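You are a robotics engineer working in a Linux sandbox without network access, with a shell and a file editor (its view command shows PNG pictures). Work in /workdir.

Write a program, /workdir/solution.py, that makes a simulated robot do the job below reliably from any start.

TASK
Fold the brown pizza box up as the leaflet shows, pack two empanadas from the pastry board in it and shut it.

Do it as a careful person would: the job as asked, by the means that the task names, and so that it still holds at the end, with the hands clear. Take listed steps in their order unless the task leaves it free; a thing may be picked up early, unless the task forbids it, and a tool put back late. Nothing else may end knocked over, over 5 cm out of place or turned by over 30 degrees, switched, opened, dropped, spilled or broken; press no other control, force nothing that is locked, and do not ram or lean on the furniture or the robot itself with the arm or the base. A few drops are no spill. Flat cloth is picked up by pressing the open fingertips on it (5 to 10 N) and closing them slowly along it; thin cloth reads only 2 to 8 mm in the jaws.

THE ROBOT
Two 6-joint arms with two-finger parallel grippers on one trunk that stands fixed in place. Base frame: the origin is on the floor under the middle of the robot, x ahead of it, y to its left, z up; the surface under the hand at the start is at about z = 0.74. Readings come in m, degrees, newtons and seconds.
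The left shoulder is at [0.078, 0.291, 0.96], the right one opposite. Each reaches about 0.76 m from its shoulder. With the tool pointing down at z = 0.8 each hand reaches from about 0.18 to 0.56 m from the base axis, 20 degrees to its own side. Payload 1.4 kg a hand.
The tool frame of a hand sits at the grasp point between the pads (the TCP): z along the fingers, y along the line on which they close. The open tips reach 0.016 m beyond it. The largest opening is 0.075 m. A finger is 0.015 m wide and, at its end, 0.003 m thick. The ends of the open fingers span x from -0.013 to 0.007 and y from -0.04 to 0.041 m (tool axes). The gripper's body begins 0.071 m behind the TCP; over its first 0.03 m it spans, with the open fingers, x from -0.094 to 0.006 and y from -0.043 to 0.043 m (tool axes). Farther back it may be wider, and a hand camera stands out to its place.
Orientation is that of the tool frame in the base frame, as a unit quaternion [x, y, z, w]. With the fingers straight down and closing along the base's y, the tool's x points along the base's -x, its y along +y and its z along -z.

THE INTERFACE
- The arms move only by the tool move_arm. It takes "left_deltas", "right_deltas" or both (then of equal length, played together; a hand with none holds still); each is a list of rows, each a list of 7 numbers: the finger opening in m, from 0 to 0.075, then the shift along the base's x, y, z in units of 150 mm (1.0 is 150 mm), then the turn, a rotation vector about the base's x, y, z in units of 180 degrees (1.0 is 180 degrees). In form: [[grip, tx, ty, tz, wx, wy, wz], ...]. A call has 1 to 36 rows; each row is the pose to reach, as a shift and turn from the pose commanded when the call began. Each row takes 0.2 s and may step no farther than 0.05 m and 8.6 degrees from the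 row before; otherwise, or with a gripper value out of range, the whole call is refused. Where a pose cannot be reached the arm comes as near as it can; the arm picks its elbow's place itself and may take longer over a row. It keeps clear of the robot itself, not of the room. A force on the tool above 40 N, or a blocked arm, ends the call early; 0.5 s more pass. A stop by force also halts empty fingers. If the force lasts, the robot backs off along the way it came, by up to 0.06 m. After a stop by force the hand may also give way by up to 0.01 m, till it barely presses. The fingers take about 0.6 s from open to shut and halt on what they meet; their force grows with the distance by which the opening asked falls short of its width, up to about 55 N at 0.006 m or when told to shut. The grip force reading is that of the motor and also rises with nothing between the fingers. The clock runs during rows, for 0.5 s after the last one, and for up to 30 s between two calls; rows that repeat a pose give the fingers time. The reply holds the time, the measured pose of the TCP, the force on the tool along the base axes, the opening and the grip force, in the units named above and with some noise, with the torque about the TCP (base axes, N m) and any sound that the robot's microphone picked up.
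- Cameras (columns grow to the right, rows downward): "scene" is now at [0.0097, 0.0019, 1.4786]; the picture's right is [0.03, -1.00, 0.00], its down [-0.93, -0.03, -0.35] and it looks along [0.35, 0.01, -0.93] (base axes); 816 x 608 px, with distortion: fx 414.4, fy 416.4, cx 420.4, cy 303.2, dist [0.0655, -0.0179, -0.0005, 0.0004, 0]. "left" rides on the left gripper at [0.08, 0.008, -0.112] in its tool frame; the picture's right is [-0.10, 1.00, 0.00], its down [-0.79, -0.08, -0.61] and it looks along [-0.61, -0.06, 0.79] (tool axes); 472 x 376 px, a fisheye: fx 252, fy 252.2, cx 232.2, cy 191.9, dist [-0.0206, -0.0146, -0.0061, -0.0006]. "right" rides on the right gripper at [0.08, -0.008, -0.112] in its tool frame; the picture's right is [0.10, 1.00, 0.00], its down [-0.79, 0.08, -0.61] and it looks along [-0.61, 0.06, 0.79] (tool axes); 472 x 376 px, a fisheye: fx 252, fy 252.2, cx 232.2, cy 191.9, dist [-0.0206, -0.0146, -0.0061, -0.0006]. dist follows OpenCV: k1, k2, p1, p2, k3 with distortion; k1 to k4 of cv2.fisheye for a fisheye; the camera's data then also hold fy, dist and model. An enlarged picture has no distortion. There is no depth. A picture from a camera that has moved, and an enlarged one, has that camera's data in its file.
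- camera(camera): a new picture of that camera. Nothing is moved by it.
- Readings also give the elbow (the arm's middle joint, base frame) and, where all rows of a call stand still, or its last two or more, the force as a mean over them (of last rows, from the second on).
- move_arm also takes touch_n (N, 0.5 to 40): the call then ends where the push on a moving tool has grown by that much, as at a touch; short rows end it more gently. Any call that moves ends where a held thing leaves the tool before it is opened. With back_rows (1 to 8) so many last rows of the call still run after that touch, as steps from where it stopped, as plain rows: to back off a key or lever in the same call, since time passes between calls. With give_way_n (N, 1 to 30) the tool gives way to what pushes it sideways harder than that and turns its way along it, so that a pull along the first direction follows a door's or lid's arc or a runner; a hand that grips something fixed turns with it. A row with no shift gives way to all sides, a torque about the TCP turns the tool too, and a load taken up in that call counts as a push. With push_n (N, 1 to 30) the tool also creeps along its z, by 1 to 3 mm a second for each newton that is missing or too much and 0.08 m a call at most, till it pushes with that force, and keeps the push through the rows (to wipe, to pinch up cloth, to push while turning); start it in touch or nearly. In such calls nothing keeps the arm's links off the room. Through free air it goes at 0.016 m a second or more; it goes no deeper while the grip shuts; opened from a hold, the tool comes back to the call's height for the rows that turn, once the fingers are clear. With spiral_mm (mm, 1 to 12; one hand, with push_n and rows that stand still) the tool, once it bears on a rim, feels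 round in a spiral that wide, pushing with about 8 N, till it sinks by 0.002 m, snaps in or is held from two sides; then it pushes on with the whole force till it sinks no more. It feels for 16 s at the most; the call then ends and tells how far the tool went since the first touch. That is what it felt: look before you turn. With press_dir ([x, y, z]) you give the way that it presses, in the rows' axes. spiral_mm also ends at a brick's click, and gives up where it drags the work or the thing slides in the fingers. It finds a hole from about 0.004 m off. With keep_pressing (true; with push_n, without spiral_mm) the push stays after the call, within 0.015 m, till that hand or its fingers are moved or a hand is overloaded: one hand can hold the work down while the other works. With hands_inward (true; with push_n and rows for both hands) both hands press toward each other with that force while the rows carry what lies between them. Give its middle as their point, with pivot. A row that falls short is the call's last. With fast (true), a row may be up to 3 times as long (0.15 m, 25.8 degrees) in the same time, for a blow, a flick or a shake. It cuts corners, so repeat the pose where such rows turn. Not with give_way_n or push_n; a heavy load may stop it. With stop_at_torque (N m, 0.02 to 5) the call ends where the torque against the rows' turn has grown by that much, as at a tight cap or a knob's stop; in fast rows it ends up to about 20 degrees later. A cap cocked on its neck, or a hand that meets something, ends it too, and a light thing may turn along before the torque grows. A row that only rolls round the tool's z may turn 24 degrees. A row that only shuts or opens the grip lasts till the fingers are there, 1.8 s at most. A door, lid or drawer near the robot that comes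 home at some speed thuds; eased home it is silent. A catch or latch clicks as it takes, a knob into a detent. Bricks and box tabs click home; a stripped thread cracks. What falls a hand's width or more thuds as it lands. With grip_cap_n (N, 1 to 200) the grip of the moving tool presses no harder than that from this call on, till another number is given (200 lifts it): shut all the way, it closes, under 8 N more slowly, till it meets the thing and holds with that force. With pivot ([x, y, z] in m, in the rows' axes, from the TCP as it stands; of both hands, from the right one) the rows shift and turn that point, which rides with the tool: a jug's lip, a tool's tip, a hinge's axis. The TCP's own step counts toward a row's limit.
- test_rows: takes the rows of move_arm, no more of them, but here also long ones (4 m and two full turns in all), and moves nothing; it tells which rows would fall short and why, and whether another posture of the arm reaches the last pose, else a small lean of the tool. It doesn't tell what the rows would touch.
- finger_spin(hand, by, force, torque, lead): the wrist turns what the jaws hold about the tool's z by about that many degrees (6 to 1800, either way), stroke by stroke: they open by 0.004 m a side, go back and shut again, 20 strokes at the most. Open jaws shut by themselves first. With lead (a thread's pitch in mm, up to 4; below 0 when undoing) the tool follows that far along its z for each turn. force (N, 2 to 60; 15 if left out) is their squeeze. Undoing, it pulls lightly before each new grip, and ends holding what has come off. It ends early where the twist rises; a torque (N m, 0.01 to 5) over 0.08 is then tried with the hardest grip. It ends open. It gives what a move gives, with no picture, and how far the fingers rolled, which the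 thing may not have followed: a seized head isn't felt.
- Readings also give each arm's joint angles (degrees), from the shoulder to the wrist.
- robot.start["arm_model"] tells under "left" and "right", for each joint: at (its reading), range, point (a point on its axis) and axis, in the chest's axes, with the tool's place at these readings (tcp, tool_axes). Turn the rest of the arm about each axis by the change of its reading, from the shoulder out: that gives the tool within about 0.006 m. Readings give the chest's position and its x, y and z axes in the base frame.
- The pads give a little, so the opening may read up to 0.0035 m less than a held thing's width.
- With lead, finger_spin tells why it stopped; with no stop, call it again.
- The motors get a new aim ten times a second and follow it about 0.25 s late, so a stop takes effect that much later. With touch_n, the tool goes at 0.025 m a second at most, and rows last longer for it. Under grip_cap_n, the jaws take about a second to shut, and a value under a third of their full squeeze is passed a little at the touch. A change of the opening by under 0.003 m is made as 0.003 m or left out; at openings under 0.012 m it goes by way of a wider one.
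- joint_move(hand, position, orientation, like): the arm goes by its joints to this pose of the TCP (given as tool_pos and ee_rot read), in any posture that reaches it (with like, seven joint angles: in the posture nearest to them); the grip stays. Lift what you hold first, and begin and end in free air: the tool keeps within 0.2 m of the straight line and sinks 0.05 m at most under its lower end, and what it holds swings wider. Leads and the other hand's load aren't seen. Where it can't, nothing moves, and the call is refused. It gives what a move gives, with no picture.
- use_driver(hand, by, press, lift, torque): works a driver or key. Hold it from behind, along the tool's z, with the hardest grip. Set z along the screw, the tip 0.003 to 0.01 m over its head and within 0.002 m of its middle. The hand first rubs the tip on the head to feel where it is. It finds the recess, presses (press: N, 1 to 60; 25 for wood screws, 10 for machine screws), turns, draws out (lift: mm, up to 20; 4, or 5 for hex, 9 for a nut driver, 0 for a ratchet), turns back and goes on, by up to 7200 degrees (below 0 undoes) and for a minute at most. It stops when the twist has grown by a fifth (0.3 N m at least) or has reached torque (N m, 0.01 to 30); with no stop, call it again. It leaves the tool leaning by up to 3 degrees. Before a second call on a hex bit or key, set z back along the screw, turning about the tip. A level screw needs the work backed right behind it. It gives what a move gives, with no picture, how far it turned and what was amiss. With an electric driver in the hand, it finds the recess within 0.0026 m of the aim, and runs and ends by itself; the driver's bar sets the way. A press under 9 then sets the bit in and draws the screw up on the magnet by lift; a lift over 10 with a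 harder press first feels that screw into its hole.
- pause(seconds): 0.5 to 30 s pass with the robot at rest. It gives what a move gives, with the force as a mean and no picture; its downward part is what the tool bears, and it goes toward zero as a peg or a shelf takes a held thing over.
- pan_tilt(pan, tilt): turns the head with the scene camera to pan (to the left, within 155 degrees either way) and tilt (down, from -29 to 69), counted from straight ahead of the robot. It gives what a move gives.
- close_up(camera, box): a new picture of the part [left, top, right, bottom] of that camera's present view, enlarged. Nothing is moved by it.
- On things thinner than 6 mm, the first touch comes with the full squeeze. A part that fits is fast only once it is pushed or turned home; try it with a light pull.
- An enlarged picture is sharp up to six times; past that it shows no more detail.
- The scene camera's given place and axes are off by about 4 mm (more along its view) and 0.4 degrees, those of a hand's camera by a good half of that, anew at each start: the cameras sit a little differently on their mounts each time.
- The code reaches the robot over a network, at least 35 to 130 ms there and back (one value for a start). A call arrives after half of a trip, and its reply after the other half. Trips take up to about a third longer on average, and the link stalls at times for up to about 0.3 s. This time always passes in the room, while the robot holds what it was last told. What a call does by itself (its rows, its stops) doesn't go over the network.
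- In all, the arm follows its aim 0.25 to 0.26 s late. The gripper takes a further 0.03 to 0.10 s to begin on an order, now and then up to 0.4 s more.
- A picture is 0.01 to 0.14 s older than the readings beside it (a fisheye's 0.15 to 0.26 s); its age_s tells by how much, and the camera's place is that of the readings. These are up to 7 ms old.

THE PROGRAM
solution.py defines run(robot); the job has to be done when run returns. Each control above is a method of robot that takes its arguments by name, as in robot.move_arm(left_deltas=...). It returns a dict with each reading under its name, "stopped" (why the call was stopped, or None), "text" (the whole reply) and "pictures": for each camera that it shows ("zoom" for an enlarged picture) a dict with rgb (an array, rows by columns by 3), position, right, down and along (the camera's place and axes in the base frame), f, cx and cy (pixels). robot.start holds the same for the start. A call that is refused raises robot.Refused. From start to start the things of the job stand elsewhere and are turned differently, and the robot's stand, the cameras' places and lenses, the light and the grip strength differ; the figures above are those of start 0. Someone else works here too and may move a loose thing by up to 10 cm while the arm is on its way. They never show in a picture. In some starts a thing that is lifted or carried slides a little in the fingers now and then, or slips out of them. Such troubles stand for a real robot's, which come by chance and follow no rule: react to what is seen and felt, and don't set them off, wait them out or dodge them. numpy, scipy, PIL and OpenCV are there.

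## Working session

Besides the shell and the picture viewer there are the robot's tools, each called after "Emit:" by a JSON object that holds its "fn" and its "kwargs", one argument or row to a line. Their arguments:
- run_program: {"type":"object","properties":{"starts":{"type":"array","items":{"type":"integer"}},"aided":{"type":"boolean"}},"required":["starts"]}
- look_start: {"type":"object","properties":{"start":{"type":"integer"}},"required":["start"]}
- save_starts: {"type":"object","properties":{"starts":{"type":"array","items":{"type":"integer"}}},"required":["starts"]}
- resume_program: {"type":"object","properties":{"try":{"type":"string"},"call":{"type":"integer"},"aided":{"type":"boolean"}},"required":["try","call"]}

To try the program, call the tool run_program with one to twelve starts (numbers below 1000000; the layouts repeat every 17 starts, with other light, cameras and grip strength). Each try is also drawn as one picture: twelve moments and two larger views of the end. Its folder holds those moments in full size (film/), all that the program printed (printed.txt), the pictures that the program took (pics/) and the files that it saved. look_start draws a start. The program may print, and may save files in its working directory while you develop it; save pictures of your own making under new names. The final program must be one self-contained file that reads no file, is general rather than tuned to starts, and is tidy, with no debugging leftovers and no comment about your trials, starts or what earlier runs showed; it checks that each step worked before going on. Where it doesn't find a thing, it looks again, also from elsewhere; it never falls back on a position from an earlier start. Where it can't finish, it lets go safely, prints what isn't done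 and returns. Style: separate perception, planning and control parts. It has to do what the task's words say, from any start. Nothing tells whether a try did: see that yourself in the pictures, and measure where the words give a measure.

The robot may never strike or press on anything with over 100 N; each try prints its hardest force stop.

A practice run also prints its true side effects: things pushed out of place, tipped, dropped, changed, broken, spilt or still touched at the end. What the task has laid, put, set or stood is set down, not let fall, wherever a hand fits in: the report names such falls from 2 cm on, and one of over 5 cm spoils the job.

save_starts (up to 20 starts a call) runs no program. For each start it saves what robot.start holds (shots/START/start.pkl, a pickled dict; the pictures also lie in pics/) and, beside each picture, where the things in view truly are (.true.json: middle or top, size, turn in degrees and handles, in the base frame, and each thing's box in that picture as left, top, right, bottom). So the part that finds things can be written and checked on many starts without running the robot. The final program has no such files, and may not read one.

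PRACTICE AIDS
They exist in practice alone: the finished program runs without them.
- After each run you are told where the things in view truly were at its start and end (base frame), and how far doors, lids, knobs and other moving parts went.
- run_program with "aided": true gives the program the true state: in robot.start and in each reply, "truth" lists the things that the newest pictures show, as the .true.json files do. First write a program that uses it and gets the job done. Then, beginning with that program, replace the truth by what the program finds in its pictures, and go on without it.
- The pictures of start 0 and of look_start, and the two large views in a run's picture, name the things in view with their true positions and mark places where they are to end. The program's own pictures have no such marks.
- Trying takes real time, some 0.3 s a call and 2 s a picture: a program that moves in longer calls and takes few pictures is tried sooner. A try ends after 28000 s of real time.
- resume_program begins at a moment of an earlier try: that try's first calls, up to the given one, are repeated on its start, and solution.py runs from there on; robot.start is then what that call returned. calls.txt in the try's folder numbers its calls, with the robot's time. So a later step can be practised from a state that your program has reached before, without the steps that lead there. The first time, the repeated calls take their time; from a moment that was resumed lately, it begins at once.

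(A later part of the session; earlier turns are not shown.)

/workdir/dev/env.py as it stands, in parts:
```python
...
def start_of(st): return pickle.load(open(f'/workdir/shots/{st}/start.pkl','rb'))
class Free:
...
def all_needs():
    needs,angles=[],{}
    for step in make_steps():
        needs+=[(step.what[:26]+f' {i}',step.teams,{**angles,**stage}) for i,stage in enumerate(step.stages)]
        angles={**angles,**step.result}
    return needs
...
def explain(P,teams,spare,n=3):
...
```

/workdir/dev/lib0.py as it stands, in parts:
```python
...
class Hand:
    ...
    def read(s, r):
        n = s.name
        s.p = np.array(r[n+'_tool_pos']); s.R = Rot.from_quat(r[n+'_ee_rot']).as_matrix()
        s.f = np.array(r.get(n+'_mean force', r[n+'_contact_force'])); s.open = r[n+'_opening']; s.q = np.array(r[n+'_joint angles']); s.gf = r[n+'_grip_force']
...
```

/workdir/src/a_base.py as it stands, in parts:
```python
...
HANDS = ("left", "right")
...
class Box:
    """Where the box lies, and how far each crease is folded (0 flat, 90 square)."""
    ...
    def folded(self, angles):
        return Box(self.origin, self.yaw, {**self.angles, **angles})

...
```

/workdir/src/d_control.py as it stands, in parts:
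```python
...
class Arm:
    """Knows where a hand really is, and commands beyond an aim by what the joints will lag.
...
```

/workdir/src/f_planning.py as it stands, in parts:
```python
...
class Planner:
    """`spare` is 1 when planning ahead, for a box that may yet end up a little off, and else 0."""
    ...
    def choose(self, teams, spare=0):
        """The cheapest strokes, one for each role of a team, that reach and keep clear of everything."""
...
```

```bash
cd /workdir; sed -n 440,809p src/e_strokes.py
```

```text
class FrontWall(Stroke):
    """Rolls the front wall up and the inner wall over it, and presses its tabs into their slots."""

    touches = ("front wall", "wall top", "inner wall")
    INNER = np.array([0, 1])
    MIDDLE = -73        # of the finished wall
    SPAN = 91           # from the floor's crease to the free edge
    GRIP = 16           # how high the fingertips pinch the doubled wall

    def on(self, v, z, opening=0, force=(0, 0), rows=0):
        return self.at((0, v, z), opening, self.INNER, (0, *force), rows)

    def astride(self, z, opening, rows=0):
        return self.at((0, self.MIDDLE, z), opening, rows=rows)

    def pinching(self, z, rows, press=0, roll=0, opening=10, torque=0):
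        """Rolled, the inner fingertip takes the inner wall's foot out to the slots and down."""
        return self.at((0, self.MIDDLE + 5, z), opening + 0.5 * roll, self.INNER, (0, -1.5, -press), rows, (0, roll), SHUT,
                       torque=(-torque, 0, 0))

    def under_edge(self, angle, inward, onward, under):
        c, s = cos_sin(angle)
        return self.on(-HALF_V - self.SPAN * c, self.SPAN * s - under, 0,
                       (inward * c + onward * s, onward * c - inward * s), 2)

    def behind(self, wall, push, opening=0, roll=0, up=0, off=0, rows=3):
        """The outer finger behind the top of a wall that leans out."""
        c, s = cos_sin(wall)
        return self.at((0, -HALF_V - WALL * c - 2 - off, WALL * s + up), opening, -self.INNER, (0, push, 0), rows, (0, roll))

    def over(self, angle, opening, force, pull=0, radius=31):
        """The inner finger on the inner wall, which is curled by `angle`; a pull bends the wall's top first."""
        (c, s), (half_c, half_s) = cos_sin(angle), cos_sin(angle / 2)
        v, z = WALL_TOP * half_s + radius * s - 3 * c, WALL + WALL_TOP * half_c + radius * c + 2 * s
        return self.on(v - HALF_V, z + CARD / 2, opening, (force * c + pull * s, pull * c - force * s), 3)

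    def edge(self):
        return self.box.local(self.box.corners()["inner wall"][2:].mean(0))[1:]

    def keys(self):
        wall, *curls = (self.box.angles[name] for name in self.touches)
        v = min(self.box.local(self.box.corners()[name])[:, 1].min() for name in self.touches) - 15
        first = ([self.on(v, 0), self.over(0, 0, 4)] if wall + sum(curls) < 60
                 else [self.behind(angle, 4, 40, -26, -11) for angle in (wall, 90)])
        return [self.on(v, max(85, self.edge()[1] + 25)), *first, self.over(105, 52, 5), self.astride(14, 34),
                self.pinching(self.GRIP, 0, 18, 17, torque=900), self.astride(90, WIDEST)]

    def run(self, bot):
        wall, *curls = (self.box.angles[name] for name in self.touches)
        if wall + sum(curls) < 60:
            self.raise_by_edge(bot)
            self.roll_over(bot, 0)
        elif wall < 80 or sum(curls) < 160:
            self.raise_again(bot, wall, sum(curls))
        else:
            self.go(bot, self.astride(70, 46), self.astride(27, 46))
        clicks = bot.clicks + 2
        for attempt, squeeze in enumerate((30, 52, 52)):
            if attempt or not 10 < self.where(bot)[2] < 24:
                self.slide_down(bot)
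            self.seat_tabs(bot, clicks, squeeze)
            if bot.clicks >= clicks:
                break
        self.go(bot, self.astride(20, 44, 3), self.astride(90, 44))

    def raise_by_edge(self, bot):
        v, z = self.edge()
        reached, z = np.degrees(atan2(z, -HALF_V - v)), max(z - 12, 0)
        self.go(bot, self.on(v - 14, z + 9))
        bot.settle(self.hand, 1)
        self.go(bot, self.on(v - 14, z, 0, (0, -1.5), 3), self.on(v - 3, z, 0, (2.5, -1.5), 3),
                self.on(v - 3, z, 0, (5 if reached < 15 else 2, 0), 3))
        if reached < 15 and self.where(bot)[1] > v + 15:
            raise Setback("the fingers slid over the edge")
        for part in (((10, 5, 1.2, 6), (18, 5, 1.2, 6), (27, 4, 1.2, 6)), ((38, 3, 1.6, 7), (50, 2, 1.6, 9))):
            if part[-1][0] > reached + 3:
                self.go(bot, *(self.under_edge(*row) for row in part if row[0] > reached + 3))
                if self.where(bot)[1] > 9 - HALF_V - self.SPAN * cos_sin(part[-1][0])[0]:
                    raise Setback("the fingers slipped off the wall")
        self.go(bot, *(self.under_edge(angle, 1, 2, 12) for angle in (62, 74, 86)))

    def raise_again(self, bot, wall, curl):
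        """An inner wall that is well curled gives no hold: one finger raises the wall, then the other comes down."""
        hand = (40, -26, -11) if curl > 70 else (0, 0, 0)
        start = self.behind(wall, 0, *hand, off=12 + max(0, 42 * cos_sin(wall + curl)[0]), rows=0)
        self.go(bot, replace(start, tcp=start.tcp + 45 * Z), start)
        if curl > 70:
            self.go(bot, *(self.behind(angle, 4, *hand) for angle in np.linspace(wall, 90, 4)))
            self.go(bot, self.behind(90, 3.5, 31, -12, -13, rows=5), self.behind(90, 2, 30, 0, -19, rows=5))
        else:
            self.go(bot, *(self.behind(angle, 3, up=(angle - wall) / 6) for angle in np.linspace(wall, 90, 4)))
            self.go(bot, self.over(curl + 10, 0, 3, 1, 12), self.over(curl + 25, 10, 3.4, 0.8, 22))
            self.roll_over(bot, curl + 30)

    def roll_over(self, bot, curl):
        """A wall that leans in swings the ears under the inner wall; easing it outward lets them back."""
        for row in ((20, 0, 3.5), (45, 20, 3.4, 0.2, 28), (68, 40, 3.7, -0.5, 28), (78, 46, 3.7, -1.5, 26),
                    (90, 52, 4.1, 0.5, 28), (105, 52, 4.4, 1.8, 29), (122, 46, 4.6, 1.3, 31)):
            if row[0] > curl:
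                self.go(bot, self.over(*row))
        for pull in (-2.5, -4, None):
            if self.where(bot)[2] < 43:
                break
            if pull is None:
                raise Setback("the inner wall does not go down")
            self.go(bot, self.over(85, 46, 2, pull, 26), self.over(105, 46, 4.4, pull / 2, 28), self.over(122, 46, 4.6))
        self.go(bot, self.over(140, 36, 4.7, 0.7, 33), self.over(160, 26, 4, 0, 35))

    def slide_down(self, bot):
        """Takes the doubled wall lightly near its top and slides down to where it is to be pinched."""
        self.go(bot, self.astride(24, 24), speed=40)
        self.go(bot, self.pinching(24, 10), cap=7)
        for press in (4, 8, 13, 18):
            if self.where(bot)[2] > self.GRIP + 7:
                self.go(bot, self.pinching(self.GRIP + 4, 3, press))

    def seat_tabs(self, bot, clicks, squeeze):
        """Rolls a step past the clicks; the grip is eased before the hand rolls back, or it would draw the tabs out."""
        z, arm = self.GRIP, bot.arms[self.hand]
        for cap in (squeeze, max(squeeze, 45)):
            self.go(bot, self.pinching(z, 3, -1, opening=14), self.pinching(z, 5, -1), cap=cap)
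            if arm.opening < 10.5:
                break
        if arm.opening < 5:
            raise Setback("the wall is not between the fingers")
        rolled = 0
        with suppress(NoWay):
            for roll, press in ((5, 3), (9, 12), (13, 18), (17, 22), (21, 24), (25, 24)):
                seated = bot.clicks >= clicks
                self.go(bot, self.pinching(z, 3, press, roll, torque=30 * squeeze))
                rolled = roll
                if seated:
                    break
        self.go(bot, self.pinching(z, 3, 6, rolled, torque=30 * squeeze))
        self.go(bot, self.pinching(z, 4, 3, 0.7 * rolled), cap=6)
        self.go(bot, self.astride(z, 20, 5), self.astride(z, 34, 4))


class RaiseLid(Stroke):
    """Takes the lid by a wing and swings it up and back again, which creases the back wall."""

    def __init__(self, *stance, side):
        super().__init__(*stance)
        self.sign, self.touches = SIDES[side], (side + " wing",)

    def on_wing(self, angle, opening, rows=0, pull=0, up=22):
        c, s = cos_sin(angle)
        force = np.array([0, pull * c - 0.7 * s, pull * s + 0.7 * c]) * (pull > 0)
        return self.at((self.sign * LID_U, HALF_V + 146 * c - up * s, 146 * s + up * c - 6.5), opening,
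                       force=force, rows=rows, folds={"back wall": min(angle, 90)} if angle else None)

    def keys(self):
        return [self.on_wing(0, 36, up=88), self.on_wing(0, 36, up=20),
                *(self.on_wing(angle, 10) for angle in (30, 54, 75, 96)), self.on_wing(54, 36, up=70)]

    def run(self, bot):
        self.go(bot, self.on_wing(0, 36, up=20))
        held = self.go(bot, self.on_wing(0, SHUT, 8), cap=7)
        for angles in ((6, 14, 24, 34), (46, 58, 70), (80, 90, 96)):
            held = held and self.go(bot, *(self.on_wing(angle, SHUT, 2, 1) for angle in angles))
        if held:
            self.go(bot, *(self.on_wing(angle, SHUT, 2, pull) for angle, pull in ((88, 1), (76, 0.5), (64, 0), (54, 0))))
        aim = bot.arms[self.hand].aim
        self.go(bot, Aim(aim.tcp, aim.axes, 36, rows=6), cap=NO_CAP)
        self.rise(bot, 80)


class Carrying(Stroke):
    """Holds an empanada by its long sides. The lean is toward the camera's side, and to the left of that."""

    CARRY = 68

    def __init__(self, hand, box, camera, lean, cost, **details):
        super().__init__(hand, box, camera, turn(Z, camera)[:2, :2] @ lean, cost, **details)
        self.grasp = lean
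        self.tips_up = 3 + 23 * abs(cos_sin(lean[1])[1])


class Place(Carrying):
    """Sets the empanada down along the box, at `spot`."""

    def over(self, up, opening, rows=0):
        return self.at((*self.spot, CARD + self.tips_up + up), opening, rows=rows)

    def hover(self):
        return self.over(self.CARRY - CARD, SHUT)

    def keys(self):
        return [self.over(self.CARRY, 56), self.over(0, 56)]

    def run(self, bot):
        if not self.go(bot, self.over(5, SHUT), speed=80):
            raise Setback("the empanada slipped")
        bot.settle(self.hand)
        self.go(bot, self.over(0, SHUT, 2), self.over(0, 56, 5))
        self.go(bot, self.over(self.CARRY, 56), speed=80, cap=NO_CAP)


class Fetch(Carrying):
    """Takes an empanada gently and carries it to where `place` begins; its bearing counts in the room."""

    at_food = True
    WAIST = 39      # fingers that are closer than this have slid up the empanada

    def around(self, up, opening, rows=0):
        axes = leaning(self.lean) @ turn(Z, self.camera - 180) @ DOWN
        return Aim(np.r_[self.empanada.middle, self.empanada.foot + self.tips_up + up] - axes @ TIP, axes, opening,
                   rows=rows)

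    def lifted(self):
        return self.around(self.box.origin[2] + self.CARRY - self.empanada.foot, SHUT)

    def keys(self):
        start, end = self.lifted(), self.place.hover()
        rotation = to_rotvec(end.axes @ start.axes.T)
        return [self.around(65, WIDEST), self.around(0, WIDEST),
                *(Aim(start.tcp + t * (end.tcp - start.tcp), from_rotvec(t * rotation) @ start.axes, 44)
                  for t in (0, 0.2, 0.4, 0.6, 0.8)), *self.place.keys()]

    def aim_at(self, empanada):
        self.empanada, self.camera = empanada, self.camera + wrap(2 * (empanada.yaw - self.camera)) / 2
        self.lean = turn(Z, self.camera)[:2, :2] @ self.grasp

    def holds(self, bot, least=28):
        arm = bot.arms[self.hand]
        return arm.aim.opening == SHUT and least < arm.opening < 62

    def run(self, bot):
        self.go(bot, self.around(36, WIDEST))
        bot.settle(self.hand)
        self.go(bot, self.around(0, WIDEST), speed=80)
        bot.settle(self.hand, 2)
        self.go(bot, self.around(0, SHUT, 12), cap=3)
        if not self.holds(bot, self.WAIST):
            self.let_go(bot)
            raise Setback("the empanada is not well in the fingers")
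        for aim, speed, least in ((self.lifted(), 80, self.WAIST), (self.place.hover(), 120, 28)):
            if not (self.go(bot, aim, speed=speed, cap=4) and self.holds(bot, least)):
                raise Setback("the empanada slipped")

    def put_back(self, bot):
        if self.go(bot, self.lifted(), self.around(1, SHUT), speed=100):
            self.let_go(bot)

    def let_go(self, bot):
        self.go(bot, self.around(0, WIDEST, 4), self.around(65, WIDEST))


class Rake(Fetch):
    """Draws an empanada that lies too far off by `way` toward the camera's side, with two fingers behind it."""

    place = None

    def behind(self, drawn, up):
        aim = self.around(up, 36)
        return replace(aim, tcp=aim.tcp + (drawn - 46) * np.r_[cos_sin(self.camera), 0])

    def keys(self):
        return [self.behind(0, 65), self.behind(0, 2), self.behind(self.way + 20, 2), self.behind(self.way, 4),
                self.behind(self.way, 65)]

    def aim_at(self, empanada):
        self.empanada = empanada

    def run(self, bot):
        self.go(bot, self.behind(0, 20))
        bot.settle(self.hand, 2)
        self.go(bot, *self.keys()[1:], speed=50)


class LidPush(Stroke):
    """The shut fingers lead the lid over by its edge, hold it ajar close to its crease, and press it home.

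    Its `swing` is the lid's angle to the table: 0 flat open, 180 shut.
    """

    touches = ("lid", "flap")
    AJAR, NEAR, OVERLAP = 156, 55, 26

    def on(self, swing, along=None, force=(0, 0), rows=0, off=0, up=0):
        first = self.box.swing
        wall = np.interp(swing, (first, max(first + 20, 90)), (self.box.angles["back wall"], 90))
        lid, finger = np.array([cos_sin(swing), cos_sin(max(swing, 90 - self.lean[1]))])
        v, z = ((HALF_V, CARD / 2 + up) + WALL * np.array(cos_sin(wall)) + 3 * np.array(cos_sin(swing - 90))
                + (along * lid if along else LID_LENGTH * lid - self.OVERLAP * finger)
                + off * np.array(cos_sin(max(swing - 90, 0))))
        return self.at((0, v, z), force=(0, *force), rows=rows, folds={"back wall": wall, "lid": swing - wall})

    def holding(self, swing, press, against=0, rows=3):
        return self.on(swing, self.NEAR, (-0.5 - against, -press), rows)

    def keys(self):
        first = self.box.swing
        return [self.on(first, off=30, up=45), self.on(first, off=22), self.on(max(first, 90), force=(-1, 0)),
                self.on(152, force=(-1, -2)), self.holding(self.AJAR, 3, 2), self.holding(180, 16, 2)]

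    def run(self, bot, tuck):
        if self.box.swing < 168:
            self.lead_over(bot)
            tuck.push_in(bot, self, self.hold_ajar(bot))
        else:
            self.go(bot, self.holding(self.AJAR, 0, rows=0))
        self.go(bot, self.holding(178, 12, 1, 4), self.holding(180, 16, 2, 4), self.holding(180, 16, 2))
        self.go(bot, self.holding(180, 0, rows=4), self.holding(170, 0), self.on(170, self.NEAR, up=50))

    def lead_over(self, bot):
        first = self.box.swing
        self.go(bot, self.on(first, off=22))
        self.go(bot, *(self.on(swing, force=(-0.9, -np.interp(swing, (90, 125), (0, 1.3))), rows=2 + (swing > 90))
                       for swing in np.arange(first, 130, 12)), self.on(max(first, 130), force=(-0.9, -1.3), rows=2))
        for press in (1.3, 3, 5):
            self.go(bot, self.on(150, force=(-0.9, -press), rows=7))
            if self.where(bot)[2] < 118:
                return
        raise Setback("a wing is caught on a side")

    def hold_ajar(self, bot):
        """Returns the press that holds the lid there."""
        press, height = 1.5, WALL + 1.5 * CARD + self.NEAR * cos_sin(self.AJAR)[1]
        self.go(bot, self.holding(self.AJAR, press, -1, 10))
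        for _ in range(2):
            press = np.clip(press + 0.4 * (self.where(bot)[2] - height), -2, 5)
            self.go(bot, self.holding(self.AJAR, press))
        return press


class Tuck(Stroke):
    """The shut fingers stand before the box, so that it cannot slide; then they guide the lid's flap in."""

    touches = (*FrontWall.touches, "flap")

    def on(self, v, z, force=0, rows=0, back=0):
        return self.at((0, v, z), force=(0, force, 0), rows=rows, tilt=(0, -back))

    def hover(self):
        return self.on(-110, 85, back=15)

    def keys(self):
        return [*[self.on(-82, 32, back=15)] * 4, self.on(-58, 54, 4), self.on(-62, 64, 3.3)]

    def run(self, bot):
        self.go(bot, self.on(-98, 34, back=15), self.on(-82, 32, back=15))

    def push_in(self, bot, lid, press):
        def both(v, z, force, swing, press):
            bot.move({self.hand: [self.on(v + slid(), z, force, 4)], lid.hand: [lid.holding(swing, press, 0.55 * force, 4)]})
            note_move(bot, self)
            note_move(bot, lid)

        def slid():
            return max(0, lid.where(bot)[1] - anchor)

        anchor = lid.where(bot)[1]
        edge = self.box.folded({"back wall": 90, "lid": lid.AJAR - 90}).corners()["flap"][2]
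        top = max(self.box.local(edge)[2] - 20, 54)
        self.go(bot, self.on(-94, 40, back=15), self.on(-97, top))
        bot.settle(self.hand, 1)
        note_tuck(self)
        for v, share, force in ((-80, 0.1, 0.8), (-68, 0.6, 2), (-58, 1, 3), (-58, 1, 4), (-58, 1, 5)):
            if force <= 3 or self.where(bot)[1] - slid() < -62:
                both(v, top + share * (54 - top), force, lid.AJAR, press + share)
        # The flap drags the fingers down. They are kept just inside the wall till its edge has passed, then drawn out.
        z = 54
        for height, force, swing, press in ((43, 3.3, 160, 3), (44, 3.3, 165, 5), (45, 3.3, 170, 8), (46, 3.3, 173, 11),
                                            (47, 3.3, 175, 13), (50, 4, 175, 13), (50, 5.5, 175, 13), (50, 7, 175, 13)):
            z = min(z + np.clip(height - self.where(bot)[2], -9, 6), 80)
            both(-62, z, force, swing, press)
            if swing >= 170 and self.where(bot)[2] > 50:
                break
        self.go(bot, self.on(-76, 72, rows=4), self.on(-110, 75))
```

```bash
cd /workdir; cat dev/env.py; cat dev/sub.py; grep -n "STEP\|SETBACK\|relocation\|strokes" runs/096_start65/log.txt | cut -c1-200 | tail -40
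```

```text
import sys,os,pickle,json,time,numpy as np
sys.path.insert(0,'/workdir/dev'); import build
os.makedirs('/tmp/env',exist_ok=True); os.chdir('/tmp/env')
exec(compile(build.dev(dict(views=False)),'solution.py','exec'))
def start_of(st): return pickle.load(open(f'/workdir/shots/{st}/start.pkl','rb'))
class Free:
    def clear_of(s,*a): return True
    def on_table(s,*a): return True
def all_needs():
    needs,angles=[],{}
    for step in make_steps():
        needs+=[(step.what[:26]+f' {i}',step.teams,{**angles,**stage}) for i,stage in enumerate(step.stages)]
        angles={**angles,**step.result}
    return needs
def why(P,stroke,spare):
    arm,keys=P.arms[stroke.hand],stroke.keys(); out=[]
    aims=[stroke.hover(),*keys] if type(stroke).hover is not Stroke.hover else keys
    for i,aim in enumerate(aims):
        q=arm.chain.joints(aim.tcp,aim.axes); qp=arm.pushing(q,aim.wrench)
        for tag,qq,m in (('q',q,4+2*spare),('qp',qp,2+2*spare)):
            room=np.degrees(np.minimum(qq-arm.chain.limits[:,0],arm.chain.limits[:,1]-qq))
            if room.min()<m: out.append(f'k{i}:{tag}j{room.argmin()}={room.min():.0f}')
        sh=Shape(arm.chain.linkage(q),aim.opening); sp=Shape(arm.chain.linkage(qp),aim.opening)
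        if min(sh.trunk_gap,sp.trunk_gap)<8*spare: out.append(f'k{i}:shelf={min(sh.trunk_gap,sp.trunk_gap):.0f}')
        if not P.surroundings.clear_of(sh.hand,8+6*spare,stroke.at_food): out.append(f'k{i}:things')
        if not P.surroundings.on_table(sh.hand,5*spare): out.append(f'k{i}:offtable')
        b=aim.box or stroke.box
        if b.distance(sh.above_tips,stroke.touches)<0.8:
            out.append(f'k{i}:card '+','.join(f'{n}={b.distance(sh.above_tips,[m for m in PANELS if m!=n]):.1f}' for n in PANELS if n not in stroke.touches and b.distance(sh.above_tips,[m for m in PANELS if m!=n])<0.8))
    return out
def explain(P,teams,spare,n=3):
    for team in teams:
        ok=[]
        for role in team:
            role=sorted(role,key=lambda s:s.cost); good=[s for s in role if P.shapes(s,spare)]; ok.append(good)
            print('    role',type(role[0]).__name__,role[0].hand,len(good),'of',len(role))
            if not good:
                for s in role[:n]: print('       ',s,why(P,s,spare))
        if len(ok)==2 and all(ok):
            res=[]
            for a in ok[0][:8]:
                for b in ok[1][:8]:
                    f,s=P.shapes(a,spare),P.shapes(b,spare)
                    g=[round(min(p.gap(q) for p,q in zip(x,y))) for x,y in itertools.zip_longest(f,s,fillvalue=s[-1])]; res.append((min(g),g,a,b))
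            print('       best gap',max(res,key=lambda r:r[0]))
import glob
from PIL import Image, ImageDraw
def load_view(path):
    d=_load(path); v=d['view']; run=os.path.dirname(os.path.dirname(path))
    calls=[int(l.split()[0]) for l in open(run+'/calls.txt') if 'camera' in l or 'close_up' in l]
    fs=sorted((f for f in glob.glob(f"{run}/pics/*.png") if '/000_' not in f),key=lambda f:int(os.path.basename(f).split('_')[0]))
    v.rgb=np.array(Image.open(fs[calls.index(d['n'])]).convert('RGB')) if v.rgb is None else cv2.imdecode(v.rgb,1)
    bits,shape=v.hidden; v.hidden=np.unpackbits(bits)[:shape[0]*shape[1]].reshape(shape); return d
def views(pattern,tag=''):
    for p in sorted(glob.glob(f'/workdir/runs/{pattern}/views/*.pkl')):
        d=_load(p)
        if d['tag'].startswith(tag): d=load_view(p); d['path']=p; d['name']=p.split('/')[3][4:]+':'+str(d['n']); yield d
def bright(rgb):
    a=rgb.astype(float); g=min(2.5,max(1,235/np.percentile(a,99))); return (255*np.clip(a*g/255,0,1)**0.85).astype('u1')
def overlay(view,box,colour=(0,255,0),img=None,k=1):
    if img is None:
        img=bright(view.rgb); img[view.hidden>0]=img[view.hidden>0]*0.7+(0,0,60); img=cv2.resize(img,None,fx=k,fy=k,interpolation=cv2.INTER_CUBIC)
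    for c in box.corners().values():
        rim=np.vstack([np.linspace(a,b,5) for a,b in zip(c,np.roll(c,-1,0))])
        cv2.polylines(img,[np.round(((view.project(rim)+.5)*k-.5)*8).astype(np.int32)],True,colour,1,cv2.LINE_AA,shift=3)
    return img
def sheet(imgs,cols,W,path='/workdir/pics/s.png'):
    H=int(W*imgs[0][1].shape[0]/imgs[0][1].shape[1]); S=Image.new('RGB',(W*cols,H*((len(imgs)+cols-1)//cols)))
    for i,(name,im) in enumerate(imgs):
        im=Image.fromarray(np.ascontiguousarray(im)); k=min(W/im.width,H/im.height); im=im.resize((int(im.width*k),int(im.height*k)),Image.LANCZOS)
        ImageDraw.Draw(im).text((3,3),str(name),fill='yellow'); S.paste(im,(i%cols*W,i//cols*H))
    S.save(path)
def sub(p,a,b,n=1):
    p={'A':'a_base','B':'b_perception','K':'c_kinematics','C':'d_control','Y':'d_eyes','S':'e_strokes','P':'f_planning','G':'g_job'}.get(p,p)
    p=p if '/' in p else f'/workdir/src/{p}.py'
    s=open(p).read(); assert s.count(a)>=1,(p,a); assert n!=1 or s.count(a)==1,(p,a,s.count(a)); open(p,'w').write(s.replace(a,b))
def between(p,a,b,new):
    p={'A':'a_base','B':'b_perception','K':'c_kinematics','C':'d_control','Y':'d_eyes','S':'e_strokes','P':'f_planning','G':'g_job'}.get(p,p)
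    p=p if '/' in p else f'/workdir/src/{p}.py'
    s=open(p).read(); assert s.count(a)==1,(a,s.count(a)); i=s.index(a); j=s.index(b,i+1) if b else len(s); open(p,'w').write(s[:i]+new+s[j:])
155:394 537s STEP straighten the far side box [447.8 243.8 -24.9] FBE=89 FFE=89 FS=72 NBE=88 NFE=88 NS=79 TRUE FBE=89 FFE=89 FS=72 NBE=88 NFE=88 NS=79 |446,239,-25
158:396 537s relocation (Tow(left, 90, [-11.   0.]),) [430. 180.   5.] spare 1 serves 3 of 13
166:411 560s strokes (Straighten(left, 90, [ 5. 15.]), Hold(right, 230, [  0. -25.]))
173:430 588s STEP straighten the near side box [431.4 179.8   5.9] FBE=89 FFE=89 FS=90 NBE=88 NFE=88 NS=79 TRUE FBE=89 FFE=89 FS=90 NBE=88 NFE=88 NS=78 |430,174,6
174:430 588s strokes (Straighten(right, 270, [-14.   0.]), Hold(left, 135, [ 0. 10.]))
181:449 615s STEP fold the front wall over and click its tabs in box [431.2 179.8   5.9] FBE=89 FFE=89 FS=90 NBE=88 NFE=88 NS=85 TRUE FBE=89 FFE=89 FS=90 NBE=88 NFE=88 NS=85 |430,174,6
182:449 615s strokes (FirstLift(left, 180, [-0.  0.]),)
190:469 643s STEP fold the front wall over and click its tabs in box [432.2 175.8   5.8] FBE=89 FFE=89 FS=90 IW=2 NBE=88 NFE=88 NS=85 TRUE FBE=88 FFE=89 FS=90 IW=2 NBE=88 NFE=88 NS=85 |431,170,6
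191:469 643s strokes (FirstLift(left, 180, [-10.   0.]),)
199:489 671s STEP fold the front wall over and click its tabs in box [432.7 169.6   5.9] FBE=89 FFE=89 FS=90 IW=3 NBE=88 NFE=88 NS=85 TRUE FBE=88 FFE=89 FS=90 IW=3 NBE=87 NFE=88 NS=85 |432,164,6
202:491 671s relocation (Tow(left, 90, [-5.1  0. ]),) [430. 150.   5.] spare 0 serves 4 of 11
213:508 694s relocation (Tow(left, 90, [-5.1  0. ]),) [430. 150.   5.] spare 0 serves 4 of 11
224:525 716s relocation (Tow(left, 90, [-5.1  0. ]),) [430. 150.   5.] spare 0 serves 4 of 11
225:525 716s SETBACK fold the front wall over and click its tabs in the hands cannot reach
229:527 716s STEP fold the front wall over and click its tabs in box [431.4 153.9   5.6] FBE=89 FFE=89 FS=90 IW=3 NBE=88 NFE=88 NS=85 TRUE FBE=88 FFE=89 FS=90 IW=3 NBE=87 NFE=88 NS=84 |430,148,6
230:527 716s strokes (FirstLift(right, 180, [-20.   0.]),)
238:547 750s STEP fold the front wall over and click its tabs in box [430.4 154.9   5.4] FBE=89 FFE=89 FS=90 IW=7 NBE=88 NFE=88 NS=85 WT=1 TRUE FBE=88 FFE=89 FS=90 IW=7 NBE=87 NFE=88 NS=84 WT=1 |429,1
241:549 750s relocation (Tow(left, 90, [-5.1  0. ]),) [430. 150.   5.] spare 0 serves 4 of 11
245:551 750s relocation (Tow(left, 90, [-5.1  0. ]),) [430. 150.   5.] spare 0 serves 4 of 11
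249:553 750s relocation (Tow(left, 90, [-5.1  0. ]),) [430. 150.   5.] spare 0 serves 4 of 11
250:553 750s SETBACK fold the front wall over and click its tabs in the hands cannot reach
254:555 750s STEP fold the front wall over and click its tabs in box [430.4 154.9   5.4] FBE=89 FFE=89 FS=90 IW=7 NBE=88 NFE=88 NS=85 WT=1 TRUE FBE=88 FFE=89 FS=90 IW=7 NBE=87 NFE=88 NS=84 WT=1 |429,1
255:555 750s strokes (FirstLift(right, 180, [-20.   0.]),)
263:573 794s STEP fold the front wall over and click its tabs in box [429.9 156.1   5.2] FBE=89 FFE=89 FS=90 IW=14 NBE=88 NFE=88 NS=85 TRUE FBE=88 FFE=88 FS=89 IW=14 NBE=87 NFE=88 NS=84 |429,151,5
266:575 794s relocation (Tow(left, 90, [-5.1  0. ]),) [430. 150.   5.] spare 0 serves 4 of 11
277:592 816s relocation (Tow(left, 90, [-5.1  0. ]),) [430. 150.   5.] spare 0 serves 4 of 11
281:594 816s relocation (Tow(left, 90, [-5.1  0. ]),) [430. 150.   5.] spare 0 serves 4 of 11
282:594 816s SETBACK fold the front wall over and click its tabs in the hands cannot reach
286:596 816s STEP fold the front wall over and click its tabs in box [430.5 155.2   5.7] FBE=89 FFE=89 FS=90 IW=14 NBE=88 NFE=88 NS=85 TRUE FBE=88 FFE=88 FS=89 IW=14 NBE=87 NFE=88 NS=84 |429,150,6
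287:596 816s strokes (FirstLift(right, 180, [-20.   0.]),)
295:614 853s STEP fold the front wall over and click its tabs in box [430.2 155.5   5.5] FBE=89 FFE=89 FS=90 IW=16 NBE=88 NFE=88 NS=85 WT=1 TRUE FBE=88 FFE=88 FS=89 IW=16 NBE=87 NFE=88 NS=84 WT=1 |429
298:616 853s relocation (Tow(left, 90, [-5.1  0. ]),) [430. 150.   5.] spare 0 serves 4 of 11
302:618 853s relocation (Tow(left, 90, [-5.1  0. ]),) [430. 150.   5.] spare 0 serves 4 of 11
306:620 853s relocation (Tow(left, 90, [-5.1  0. ]),) [430. 150.   5.] spare 0 serves 4 of 11
307:620 853s SETBACK fold the front wall over and click its tabs in the hands cannot reach
311:622 853s STEP fold the front wall over and click its tabs in box [430.2 155.2   5.5] FBE=89 FFE=89 FS=90 IW=16 NBE=88 NFE=88 NS=85 WT=1 TRUE FBE=88 FFE=88 FS=89 IW=16 NBE=87 NFE=88 NS=84 WT=1 |429
314:624 853s relocation (Tow(left, 90, [-5.1  0. ]),) [430. 150.   5.] spare 0 serves 4 of 11
318:626 853s relocation (Tow(left, 90, [-5.1  0. ]),) [430. 150.   5.] spare 0 serves 4 of 11
322:628 853s relocation (Tow(left, 90, [-5.1  0. ]),) [430. 150.   5.] spare 0 serves 4 of 11
323:628 853s SETBACK fold the front wall over and click its tabs in the hands cannot reach
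```

```bash
cd /workdir; cat > /tmp/a.py <<'E'
exec(open('/workdir/dev/env.py').read())
st=start_of(14); arms={h:Arm(h,st) for h in HANDS}; P=Planner(arms); P.surroundings=Free()
N=all_needs(); print([n[0] for n in N])
name,teams,angles=[n for n in N if n[0].startswith('fold the front') and n[0].endswith('1')][0]
for spare in (1,0):
  for yaw in (-15,-5,5,15,25):
    print('spare',spare,'yaw',yaw)
    for y in (30,90,120,150,180,210):
        print('  y',y,''.join('#' if P.choose(teams(Box((x,y,740),yaw).folded(angles)),spare) else '.' for x in range(340,500,10)))
b=Box((430,155,740),5.5).folded(angles)
explain(P,teams(b),0)
b=Box((440,150,740),5.5).folded(angles)
explain(P,teams(b),1)
E
time python3 /tmp/a.py
```

```text
['raise the far side 0', 'raise the far side 1', 'raise the near side 0', 'raise the near side 1', 'fold the near back ear in 0', 'fold the near front ear in 0', 'fold the far back ear in 0', 'fold the far front ear in 0', 'straighten the far side 0', 'straighten the near side 0', 'fold the front wall over a 0', 'fold the front wall over a 1', "bend the lid's far wing up 0", "bend the lid's far wing up 1", "bend the lid's near wing u 0", "bend the lid's near wing u 1", "bend the lid's flap up 0", "bend the lid's flap up 1", 'crease the back wall 0', 'pack two empanadas 0', 'shut the lid 0']
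spare 1 yaw -15
  y 30 ################
  y 90 ###########.....
  y 120 .##.###.........
  y 150 ................
  y 180 ................
  y 210 ................
spare 1 yaw -5
  y 30 ################
  y 90 #############...
  y 120 #########.......
  y 150 ..##............
  y 180 ................
  y 210 ................
spare 1 yaw 5
  y 30 ################
  y 90 ##############..
  y 120 ###########.....
  y 150 .#####..........
  y 180 ................
  y 210 ................
spare 1 yaw 15
  y 30 ################
  y 90 ###############.
  y 120 ############....
  y 150 ########........
  y 180 ###.............
  y 210 ................
spare 1 yaw 25
  y 30 ################
  y 90 ################
  y 120 #############...
  y 150 #########.......
  y 180 ####............
  y 210 ................
spare 0 yaw -15
  y 30 ################
  y 90 ############....
  y 120 ########........
  y 150 ................
  y 180 ................
  y 210 ................
spare 0 yaw -5
  y 30 ################
  y 90 ##############..
  y 120 ##########......
  y 150 .#####..........
  y 180 ................
  y 210 ................
spare 0 yaw 5
  y 30 ################
  y 90 ###############.
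  y 120 ############....
  y 150 ########........
  y 180 ##..............
  y 210 ................
spare 0 yaw 15
  y 30 ################
  y 90 ################
  y 120 #############...
  y 150 #########.......
  y 180 ####............
  y 210 ................
spare 0 yaw 25
  y 30 ################
  y 90 ################
  y 120 ##############..
  y 150 ##########......
  y 180 ######..........
  y 210 ................
    role FrontWall right 0 of 3
        FrontWall(right, 180, [-12.   0.]) ['k2:qj2=-8', 'k2:qpj2=-8', 'k3:qj2=-8', 'k3:qpj2=-7', 'k4:qj2=1', 'k4:qpj2=1', 'k5:qj2=-8', 'k5:qpj2=-5', 'k6:qj2=-8', 'k6:qpj2=-8']
        FrontWall(right, 180, [-0.  0.]) ['k2:qj2=-8', 'k2:qpj2=-8', 'k3:qj2=-8', 'k3:qpj2=-7', 'k4:qj2=-8', 'k4:qpj2=-8', 'k4:card near front ear=-1.4', 'k5:qj2=-8', 'k5:qpj2=-5', 'k6:qj2=-8', 'k6:qpj2=-8']
        FrontWall(right, 180, [-25.   0.]) ['k5:qj2=-8', 'k5:qpj2=-4']
    role Hold left 59 of 72
    role FrontWall right 0 of 3
        FrontWall(right, 180, [-12.   0.]) ['k2:qj2=-8', 'k2:qpj2=-8', 'k3:qj2=-8', 'k3:qpj2=-7', 'k4:qj2=-8', 'k4:qpj2=-8', 'k5:qj2=-8', 'k5:qpj2=-5', 'k6:qj2=-8', 'k6:qpj2=-8']
        FrontWall(right, 180, [-0.  0.]) ['k0:qj2=-6', 'k0:qpj2=-6', 'k2:qj2=-8', 'k2:qpj2=-8', 'k3:qj2=-8', 'k3:qpj2=-7', 'k4:qj2=-8', 'k4:qpj2=-8', 'k4:card near front ear=-1.5', 'k5:qj2=-8', 'k5:qpj2=-5', 'k6:qj2=-8', 'k6:qpj2=-8']
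        FrontWall(right, 180, [-25.   0.]) ['k5:qj2=-8', 'k5:qpj2=-4']
    role Hold left 59 of 72
real	0m39.858s
user	0m40.011s
sys	0m0.040s
```

```bash
cd /workdir; cat src/c_kinematics.py; grep -n "class Surroundings" -A75 src/b_perception.py
```

```text
# ---------------------------------------------------------------------------------------
# The arms' kinematics and shape
# ---------------------------------------------------------------------------------------

class Chain:
    """The six joints of an arm: swing, shoulder, elbow, wrist pitch, wrist yaw and roll."""

    def __init__(self, start, hand):
        model, used = start["arm_model"][hand], [0, 1, 3, 4, 5, 6]
        chest = np.array(start["chest position"])
        points, axes = 1000 * (np.array(model["point"])[used] + chest), np.array(model["axis"])[used]
        tcp, tool = 1000 * (np.array(model["tcp"]) + chest), np.array(model["tool_axes"]).T
        wrist = points[4] + axes[4] * ((points[5] - points[4]) @ axes[4])
        self.base = np.r_[points[0, :2], points[1, 2]]
        self.lengths = np.linalg.norm(np.diff([self.base, *points[1:4], wrist], axis=0), axis=1).tolist()
        self.wrist = (wrist - tcp) @ tool
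        q = self.joints(tcp, tool)
        signs = np.sign((self.linkage(q).joint_axes * axes).sum(1))
        travel = np.radians(np.array(model["range"]) - np.array(model["at"])[:, None])[used]
        self.limits = np.sort(q[:, None] + signs[:, None] * travel, axis=1)
        self.limits[2, 0] = np.radians(8)       # a straighter elbow is too near its dead point

    def joints(self, tcp, axes):
        """The joint angles for this pose of the tool; beyond reach, those of the stretched arm."""
        offset, upper, fore, drop = self.lengths
        wrist = tcp + axes @ self.wrist - self.base
        swing = atan2(wrist[1], wrist[0])
        out, across = np.array([[cos(swing), sin(swing), 0], [-sin(swing), cos(swing), 0]])
        x, z = axes[:, 0], axes[:, 2]
        pitch = atan2(z @ out, z[2]) % (2 * np.pi)
        far, high = wrist @ out - offset - drop * sin(pitch), wrist[2] - drop * cos(pitch)
        elbow = acos(max(-1, min(1, (far ** 2 + high ** 2 - upper ** 2 - fore ** 2) / (2 * upper * fore))))
        shoulder = atan2(far, high) - atan2(fore * sin(elbow), upper + fore * cos(elbow))
        yaw_axis = sin(pitch) * Z - cos(pitch) * out
        yaw, roll = asin(max(-1, min(1, z @ across))), atan2(x @ cross(z, yaw_axis), -(x @ yaw_axis))
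        return np.array([swing, shoulder, elbow, pitch - shoulder - elbow, yaw, roll])

    def linkage(self, q):
        out, across = np.array([[cos(q[0]), sin(q[0]), 0], [-sin(q[0]), cos(q[0]), 0]])
        points = [self.base]
        for length, pitch in zip(self.lengths, (np.pi / 2, q[1], q[1] + q[2], q[1] + q[2] + q[3])):
            along = sin(pitch) * out + cos(pitch) * Z
            points.append(points[-1] + length * along)
        yaw_axis, z = cross(along, across), along * cos(q[4]) + across * sin(q[4])
        x = cross(z, yaw_axis) * sin(q[5]) - yaw_axis * cos(q[5])
        axes = np.array([x, cross(z, x), z]).T
        return Linkage(points[-1] - axes @ self.wrist, axes, np.array(points + points[-1:]),
                       np.array([Z, across, across, across, yaw_axis, -z]))


@dataclass
class Linkage:
    tcp: np.ndarray
    axes: np.ndarray
    joint_points: np.ndarray
    joint_axes: np.ndarray

    def torques(self, wrench):
        """At the joints, for a force and a torque that the tool exerts at its TCP."""
        return (self.joint_axes * (np.cross(self.tcp - self.joint_points, wrench[:3]) + wrench[3:])).sum(1)

    def loads(self):
        """About what the arm's own weight puts on each joint, in N m."""
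        _, shoulder, elbow, pitch, wrist, _ = self.joint_points
        places = np.array([(shoulder + elbow) / 2, elbow, (elbow + pitch) / 2, pitch,
                           wrist + 39.5 * self.joint_axes[4], self.tcp + self.axes @ (-40, 0, -110)])
        masses, last_joint = np.array([1.0, 0.5, 0.6, 0.4, 0.4, 0.9]), np.array([1, 1, 2, 2, 3, 5])
        levers = (np.cross(places[None] - self.joint_points[:, None], -Z) * self.joint_axes[:, None]).sum(2)
        return 0.0098 * (levers * masses * (last_joint >= np.arange(6)[:, None])).sum(1)


def _shell(*spans):
    grid = np.stack(np.meshgrid(*(np.linspace(a, b, int(np.ceil((b - a) / 12)) + 1) for a, b in spans)), -1)
    outer = np.ones(grid.shape[:3], bool)
    outer[1:-1, 1:-1, 1:-1] = False
    return grid[outer]


def _finger():
    depths, backs, thicknesses = np.array([(0, 1, 2), (12, -7, 3.5), (24, -18, 5), (36, -33, 8),
                                           (48, -52, 13), (60, -74, 18), (72, -94, 22), (84, -94, 22)]).T
    points = []
    for depth in (*range(0, 44, 4), *range(44, 73, 2), 84):
        back, thickness = np.interp(depth, depths, backs), np.interp(depth, depths, thicknesses)
        across = 2 + int((6 - back) / (5 if depth < 44 else 12))
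        for x in np.linspace(back, 6, 1 if depth >= 44 and depth % 12 else across):
            points += [(x, 0, TIP[2] - depth), (x, thickness, TIP[2] - depth)]
    return np.array(points)


# In the tool's axes: the end of the shut fingers, one finger, and the rest of the hand.
TIP = np.array([3.5, 0, 16.0])
FINGER = _finger()
PALM = _shell((-92, 4), (-43, 43), (-97, -66))
CAMERA = np.vstack([_shell((66, 102), (-20, 20), (-142, -106)), _shell((-10, 66), (-10, 10), (-146, -126))])
WIDEST = 75.0
TRUNK = ((165, 790, 860), (115, 0, 955), (70, 0, 1500))     # its shelf, chest and mast: front, bottom and top


class Shape:
    """An arm in one posture: points on its hand, and balls that cover its links and motors."""

    RADII = np.r_[[38] * 6, 60, [36] * 6, 48, 41, 36, 36, 41, 31, 31]

    def __init__(self, linkage, opening):
        self.linkage = linkage
        finger = FINGER + (0, max(opening, 0) / 2, 0)
        finger[:, 1] = np.minimum(finger[:, 1], 60 + 0.2 * finger[:, 0])
        self.local = np.vstack([finger, finger * (1, -1, 1), PALM, CAMERA])
        self.hand = self.local @ linkage.axes.T + linkage.tcp

    @cached_property
    def balls(self):
        (_, shoulder, elbow, pitch, wrist, _), axes = self.linkage.joint_points, self.linkage.joint_axes
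        bulge = cross(pitch - elbow, axes[1]) / norm(pitch - elbow)
        return np.vstack([np.linspace(shoulder, elbow, 7), np.linspace(elbow + 45 * bulge, pitch + 12 * bulge, 8)[1:-1],
                          np.linspace(pitch, wrist, 3), wrist + np.outer((35, 64), axes[4]),
                          wrist - np.outer((30, 55), axes[5])])

    @cached_property
    def tree(self):
        return cKDTree(self.hand)

    @property
    def above_tips(self):
        return self.hand[self.local[:, 2] < TIP[2] - 14]

    @property
    def trunk_gap(self):
        """How far the hand and wrist are from the robot's trunk and from the arm's own shoulder."""
        x, _, z = np.vstack([self.hand, self.balls[-7:]]).T
        front, bottom, top = np.array(TRUNK).T[:, :, None]
        beside = np.maximum(np.maximum(bottom - z, z - top), 0)
        gaps = np.where(beside > 0, np.hypot(np.maximum(x - front, 0), beside), x - front).min(0)
        shoulder = np.linalg.norm(self.hand - self.balls[:3, None], axis=2).min() - 58
        return min(gaps[:-7].min(), (gaps[-7:] - self.RADII[-7:]).min(), shoulder)

    def gap(self, other):
        return min(self.tree.query(other.hand, distance_upper_bound=40)[0].min(),
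                   (self.tree.query(other.balls)[0] - self.RADII).min(),
                   (other.tree.query(self.balls)[0] - self.RADII).min(),
                   (np.linalg.norm(self.balls[:, None] - other.balls, axis=2) - self.RADII[:, None] - self.RADII).min())

    def solids(self):
        """Convex pieces that cover the arm: fingers and palm first."""
        cuts = np.cumsum([len(FINGER), len(FINGER), len(PALM)])
        cube = np.array(list(itertools.product((-1.1, 1.1), repeat=3)))
        return np.split(self.hand, cuts) + [ball + radius * cube for ball, radius in zip(self.balls, self.RADII)]
399:class Surroundings:
400-    """A map of how high things other than the box stand on the table, and of where the table is."""
401-
402-    CELL = 4
403-    LEAN = 4.0      # a standing leaflet rises at most so many mm for each mm behind its foot
404-
405-    def __init__(self, view, box, empanadas, nearest, leftmost):
406-        self.table, self.nearest, self.leftmost = box.origin[2], nearest, leftmost
407-        top = TopView(view, self.table, *WORKSPACE, self.CELL)
408-        self.low, self.size = top.low, np.array(top.seen.shape)
409-        (red, green, _), card = log_colours(top.rgb), top.shadow(box)
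410-        on_card = (card > 0) & top.seen
411-        bare = (cv2.dilate(card, disc(10)) > cv2.dilate(card, disc(3))) & top.seen & (top.xy[..., 0] > nearest)
412-        bare &= green <= np.median(green[bare & (green <= np.median(green[on_card]))]) + 0.5
413-        light, redness = ((np.median(a[bare]) + np.median(a[on_card])) / 2 for a in (green, red - green))
414-        by_food = np.any([np.linalg.norm(top.xy - e.middle, axis=2) < 95 for e in empanadas], axis=0)
415-        pale = (green > light - 0.2 * by_food) & (red - green < np.minimum(
416-            redness, np.median((red - green)[on_card]) + 0.08) + 0.1 * by_food)
417-        standing_out = cv2.morphologyEx(np.where(top.seen, green, 9).astype(np.float32), cv2.MORPH_TOPHAT, disc(14)) > 0.6
418-        things = ((pale | standing_out) & top.seen & (cv2.dilate(card, disc(2)) == 0)
419-                  & (top.xy[..., 0] > nearest + 8) & (top.xy[..., 1] < leftmost))
420-        things = cv2.morphologyEx(things.astype(np.uint8), cv2.MORPH_OPEN, disc(1))
421-        count, labels = cv2.connectedComponents(things)
422-        self.heights, (self.food, self.board) = np.zeros(labels.shape, np.float32), np.zeros((2, *labels.shape), bool)
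423-        for label in range(1, count):
424-            blob = (labels == label).astype(np.uint8)
425-            area, hull = blob.sum() * self.CELL ** 2, blob.copy()
426-            cv2.fillConvexPoly(hull, cv2.convexHull(cv2.findNonZero(blob)), 1)
427-            food = any(hull[self.cells(e.middle[None])] for e in empanadas)
428-            if area > 40000 or (blob[:, -1].sum() > 20 and not food):
429-                behind_foot = np.cumsum(np.maximum.accumulate(blob, 1), 1) * self.CELL
430-                self.heights = np.maximum(self.heights, np.minimum(behind_foot * self.LEAN, 285), dtype=np.float32)
431-            elif area > 12000 or food:
432-                self.food |= hull > 0
433-                self.board |= (hull > 0) & (area > 12000)
434-            elif area > 400:
435-                self.heights = np.maximum(self.heights, blob * np.float32(110))
436-        self._padded = {}
437-
438-    def padded(self, margin, at_food):
439-        if (margin, at_food) not in self._padded:
440-            heights = np.maximum(self.heights, self.food * np.float32(0 if at_food else BOARD_HEIGHT + EMPANADA_HEIGHT))
441-            self._padded[margin, at_food] = cv2.dilate(heights, disc(np.ceil(margin / self.CELL)))
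442-        return self._padded[margin, at_food]
443-
444-    def cells(self, points):
445-        index = np.round((points[:, :2] - self.low) / self.CELL).astype(int)[:, ::-1]
446-        return tuple(np.clip(index, 0, self.size - 1).T)
447-
448-    def clear_of(self, points, margin, at_food=False):
449-        heights = self.padded(margin, at_food)[self.cells(points)]
450-        return not np.any((heights > 0) & (points[:, 2] - self.table < heights + margin / 2))
451-
452-    def on_board(self, place):
453-        return self.board[self.cells(place[None])][0]
454-
455-    def on_table(self, points, margin):
456-        """Whether those of the points that lie at the table's height have the table under them."""
457-        low = points[points[:, 2] < self.table + 4]
458-        return bool(np.all((low[:, 0] > self.nearest + margin) & (low[:, 1] < self.leftmost - margin)))
```

```bash
cd /workdir; sed -n 181,200p runs/096_start65/log.txt | cut -c1-260; sed -n 229,238p runs/096_start65/log.txt | cut -c1-260; echo; grep -h "strokes (FrontWall" runs/0[6-9]*/log.txt | sed 's/.*strokes //' | sort | uniq -c
```

```text
449 615s STEP fold the front wall over and click its tabs in box [431.2 179.8   5.9] FBE=89 FFE=89 FS=90 NBE=88 NFE=88 NS=85 TRUE FBE=89 FFE=89 FS=90 NBE=88 NFE=88 NS=85 |430,174,6
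449 615s strokes (FirstLift(left, 180, [-0.  0.]),)
452 620s GLANCE LEFT [431.4 177.1   6.1]  err[1.4 3.1 0.1]
454 622s    FirstLift l tip [   5.3 -140.7    9.8] goal [   0 -137    8] F [0 0 0] R10 o75  |430,174,6
460 626s    FirstLift l tip [   1.2 -144.7    3.5] goal [   0 -143    1] F [  0   0 -12] R18 o64  |430,173,6
462 634s    FirstLift l tip [   3.6 -148.     7. ] goal [   0 -145    2] F [  0   0 -24] R19 o50 IW=1 WT=1 |431,170,6
464 636s    FirstLift l tip [   4.7 -146.7   17.6] goal [   0 -145   13] F [  0   0 -21] R18 o43 IW=15 WT=13 |431,170,6
466 639s    FirstLift l tip [   1.8 -163.2   70.5] goal [   0 -161   70] F [0 0 0] R13 o75 IW=2 |431,170,6
469 643s LOOK [432.2 175.8   5.8] W:0/? WT:2/? IW:0/? err[ 1.2  5.8 -0.2]
469 643s STEP fold the front wall over and click its tabs in box [432.2 175.8   5.8] FBE=89 FFE=89 FS=90 IW=2 NBE=88 NFE=88 NS=85 TRUE FBE=88 FFE=89 FS=90 IW=2 NBE=88 NFE=88 NS=85 |431,170,6
469 643s strokes (FirstLift(left, 180, [-10.   0.]),)
472 648s GLANCE LEFT [433.2 173.3   6. ]  err[2.2 3.3 0. ]
474 650s    FirstLift l tip [  -0.  -138.5   11.3] goal [   0 -137   10] F [0 0 0] R12 o74  |431,170,6
480 654s    FirstLift l tip [   1.1 -142.7    4.1] goal [   0 -143    1] F [  0   0 -12] R17 o64  |431,167,6
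482 662s    FirstLift l tip [   3.  -148.3    7.8] goal [   0 -143    2] F [  0   0 -25] R23 o54 IW=4 WT=1 |432,163,6
484 664s    FirstLift l tip [   2.9 -146.4   17.9] goal [   0 -145   14] F [  0   0 -22] R18 o46 IW=19 WT=15 |432,163,6
486 667s    FirstLift l tip [   1.  -160.6   70.5] goal [   0 -159   70] F [0 0 0] R13 o75 IW=3 |432,164,6
489 671s LOOK [432.7 169.6   5.9] W:0/? WT:0/? IW:6/? err[ 0.7  5.6 -0.1]
489 671s STEP fold the front wall over and click its tabs in box [432.7 169.6   5.9] FBE=89 FFE=89 FS=90 IW=3 NBE=88 NFE=88 NS=85 TRUE FBE=88 FFE=89 FS=90 IW=3 NBE=87 NFE=88 NS=85 |432,164,6
490 671s LOOK [432.9 169.3   6. ]  err[0.9 5.3 0. ]
527 716s STEP fold the front wall over and click its tabs in box [431.4 153.9   5.6] FBE=89 FFE=89 FS=90 IW=3 NBE=88 NFE=88 NS=85 TRUE FBE=88 FFE=89 FS=90 IW=3 NBE=87 NFE=88 NS=84 |430,148,6
527 716s strokes (FirstLift(right, 180, [-20.   0.]),)
530 727s GLANCE RIGHT [432.4 155.4   5.7]  err[ 2.4  7.4 -0.3]
532 729s    FirstLift r tip [  -0.9 -135.7    9.4] goal [   0 -137   11] F [0 0 0] R4 o75  |430,148,6
538 733s    FirstLift r tip [   0.4 -140.1    3.3] goal [   0 -143    1] F [  0   0 -12] R12 o63  |430,145,6
540 741s    FirstLift r tip [  -0.5 -139.9    1.6] goal [   0 -140    2] F [  0   0 -27] R29 o61 IW=4 |430,145,6
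542 743s    FirstLift r tip [  -1.1 -140.5   14.2] goal [   0 -136   16] F [  0   0 -24] R28 o42 FBE=88 IW=26 WT=8 |430,149,5
544 746s    FirstLift r tip [  -1.4 -148.8   70.6] goal [   0 -147   70] F [0 0 0] R11 o75 IW=7 WT=1 |429,149,5
547 750s LOOK [430.4 154.9   5.4] W:0/? WT:3/? IW:5/? err[1.4 5.9 0.4]
547 750s STEP fold the front wall over and click its tabs in box [430.4 154.9   5.4] FBE=89 FFE=89 FS=90 IW=7 NBE=88 NFE=88 NS=85 WT=1 TRUE FBE=88 FFE=89 FS=90 IW=7 NBE=87 NFE=88 NS=84 WT=1 |429,149,5

      1 (FrontWall(right, 180, [-12.   0.]), Hold(left, 135, [ 0. 10.]))
     10 (FrontWall(right, 180, [-12.   0.]), Hold(left, 135, [ 0. 25.]))
      6 (FrontWall(right, 180, [-12.   0.]), Hold(left, 135, [15. 25.]))
      1 (FrontWall(right, 180, [-12.   0.]), Hold(left, 180, [ 0. 10.]))
     13 (FrontWall(right, 180, [-25.   0.]), Hold(left, 135, [ 0. 25.]))
      1 (FrontWall(right, 180, [-25.   0.]), Hold(left, 135, [-20.  25.]))
     11 (FrontWall(right, 180, [-25.   0.]), Hold(left, 135, [15. 25.]))
      7 (FrontWall(right, 180, [-25.   0.]), Hold(left, 180, [ 0. 10.]))
      2 (FrontWall(right, 180, [-25.   0.]), Hold(left, 180, [ 0. 25.]))
      2 (FrontWall(right, 180, [-25.   0.]), Hold(left, 180, [-20.  25.]))
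      5 (FrontWall(right, 180, [-25.   0.]), Hold(left, 180, [15. 10.]))
      1 (FrontWall(right, 180, [-25.   0.]), Hold(left, 240, [15. 25.]))
      1 (FrontWall(right, 180, [-25.   0.]), Hold(left, 90, [ 0. 25.]))
      1 (FrontWall(right, 180, [-25.   0.]), Hold(left, 90, [15. 25.]))
```

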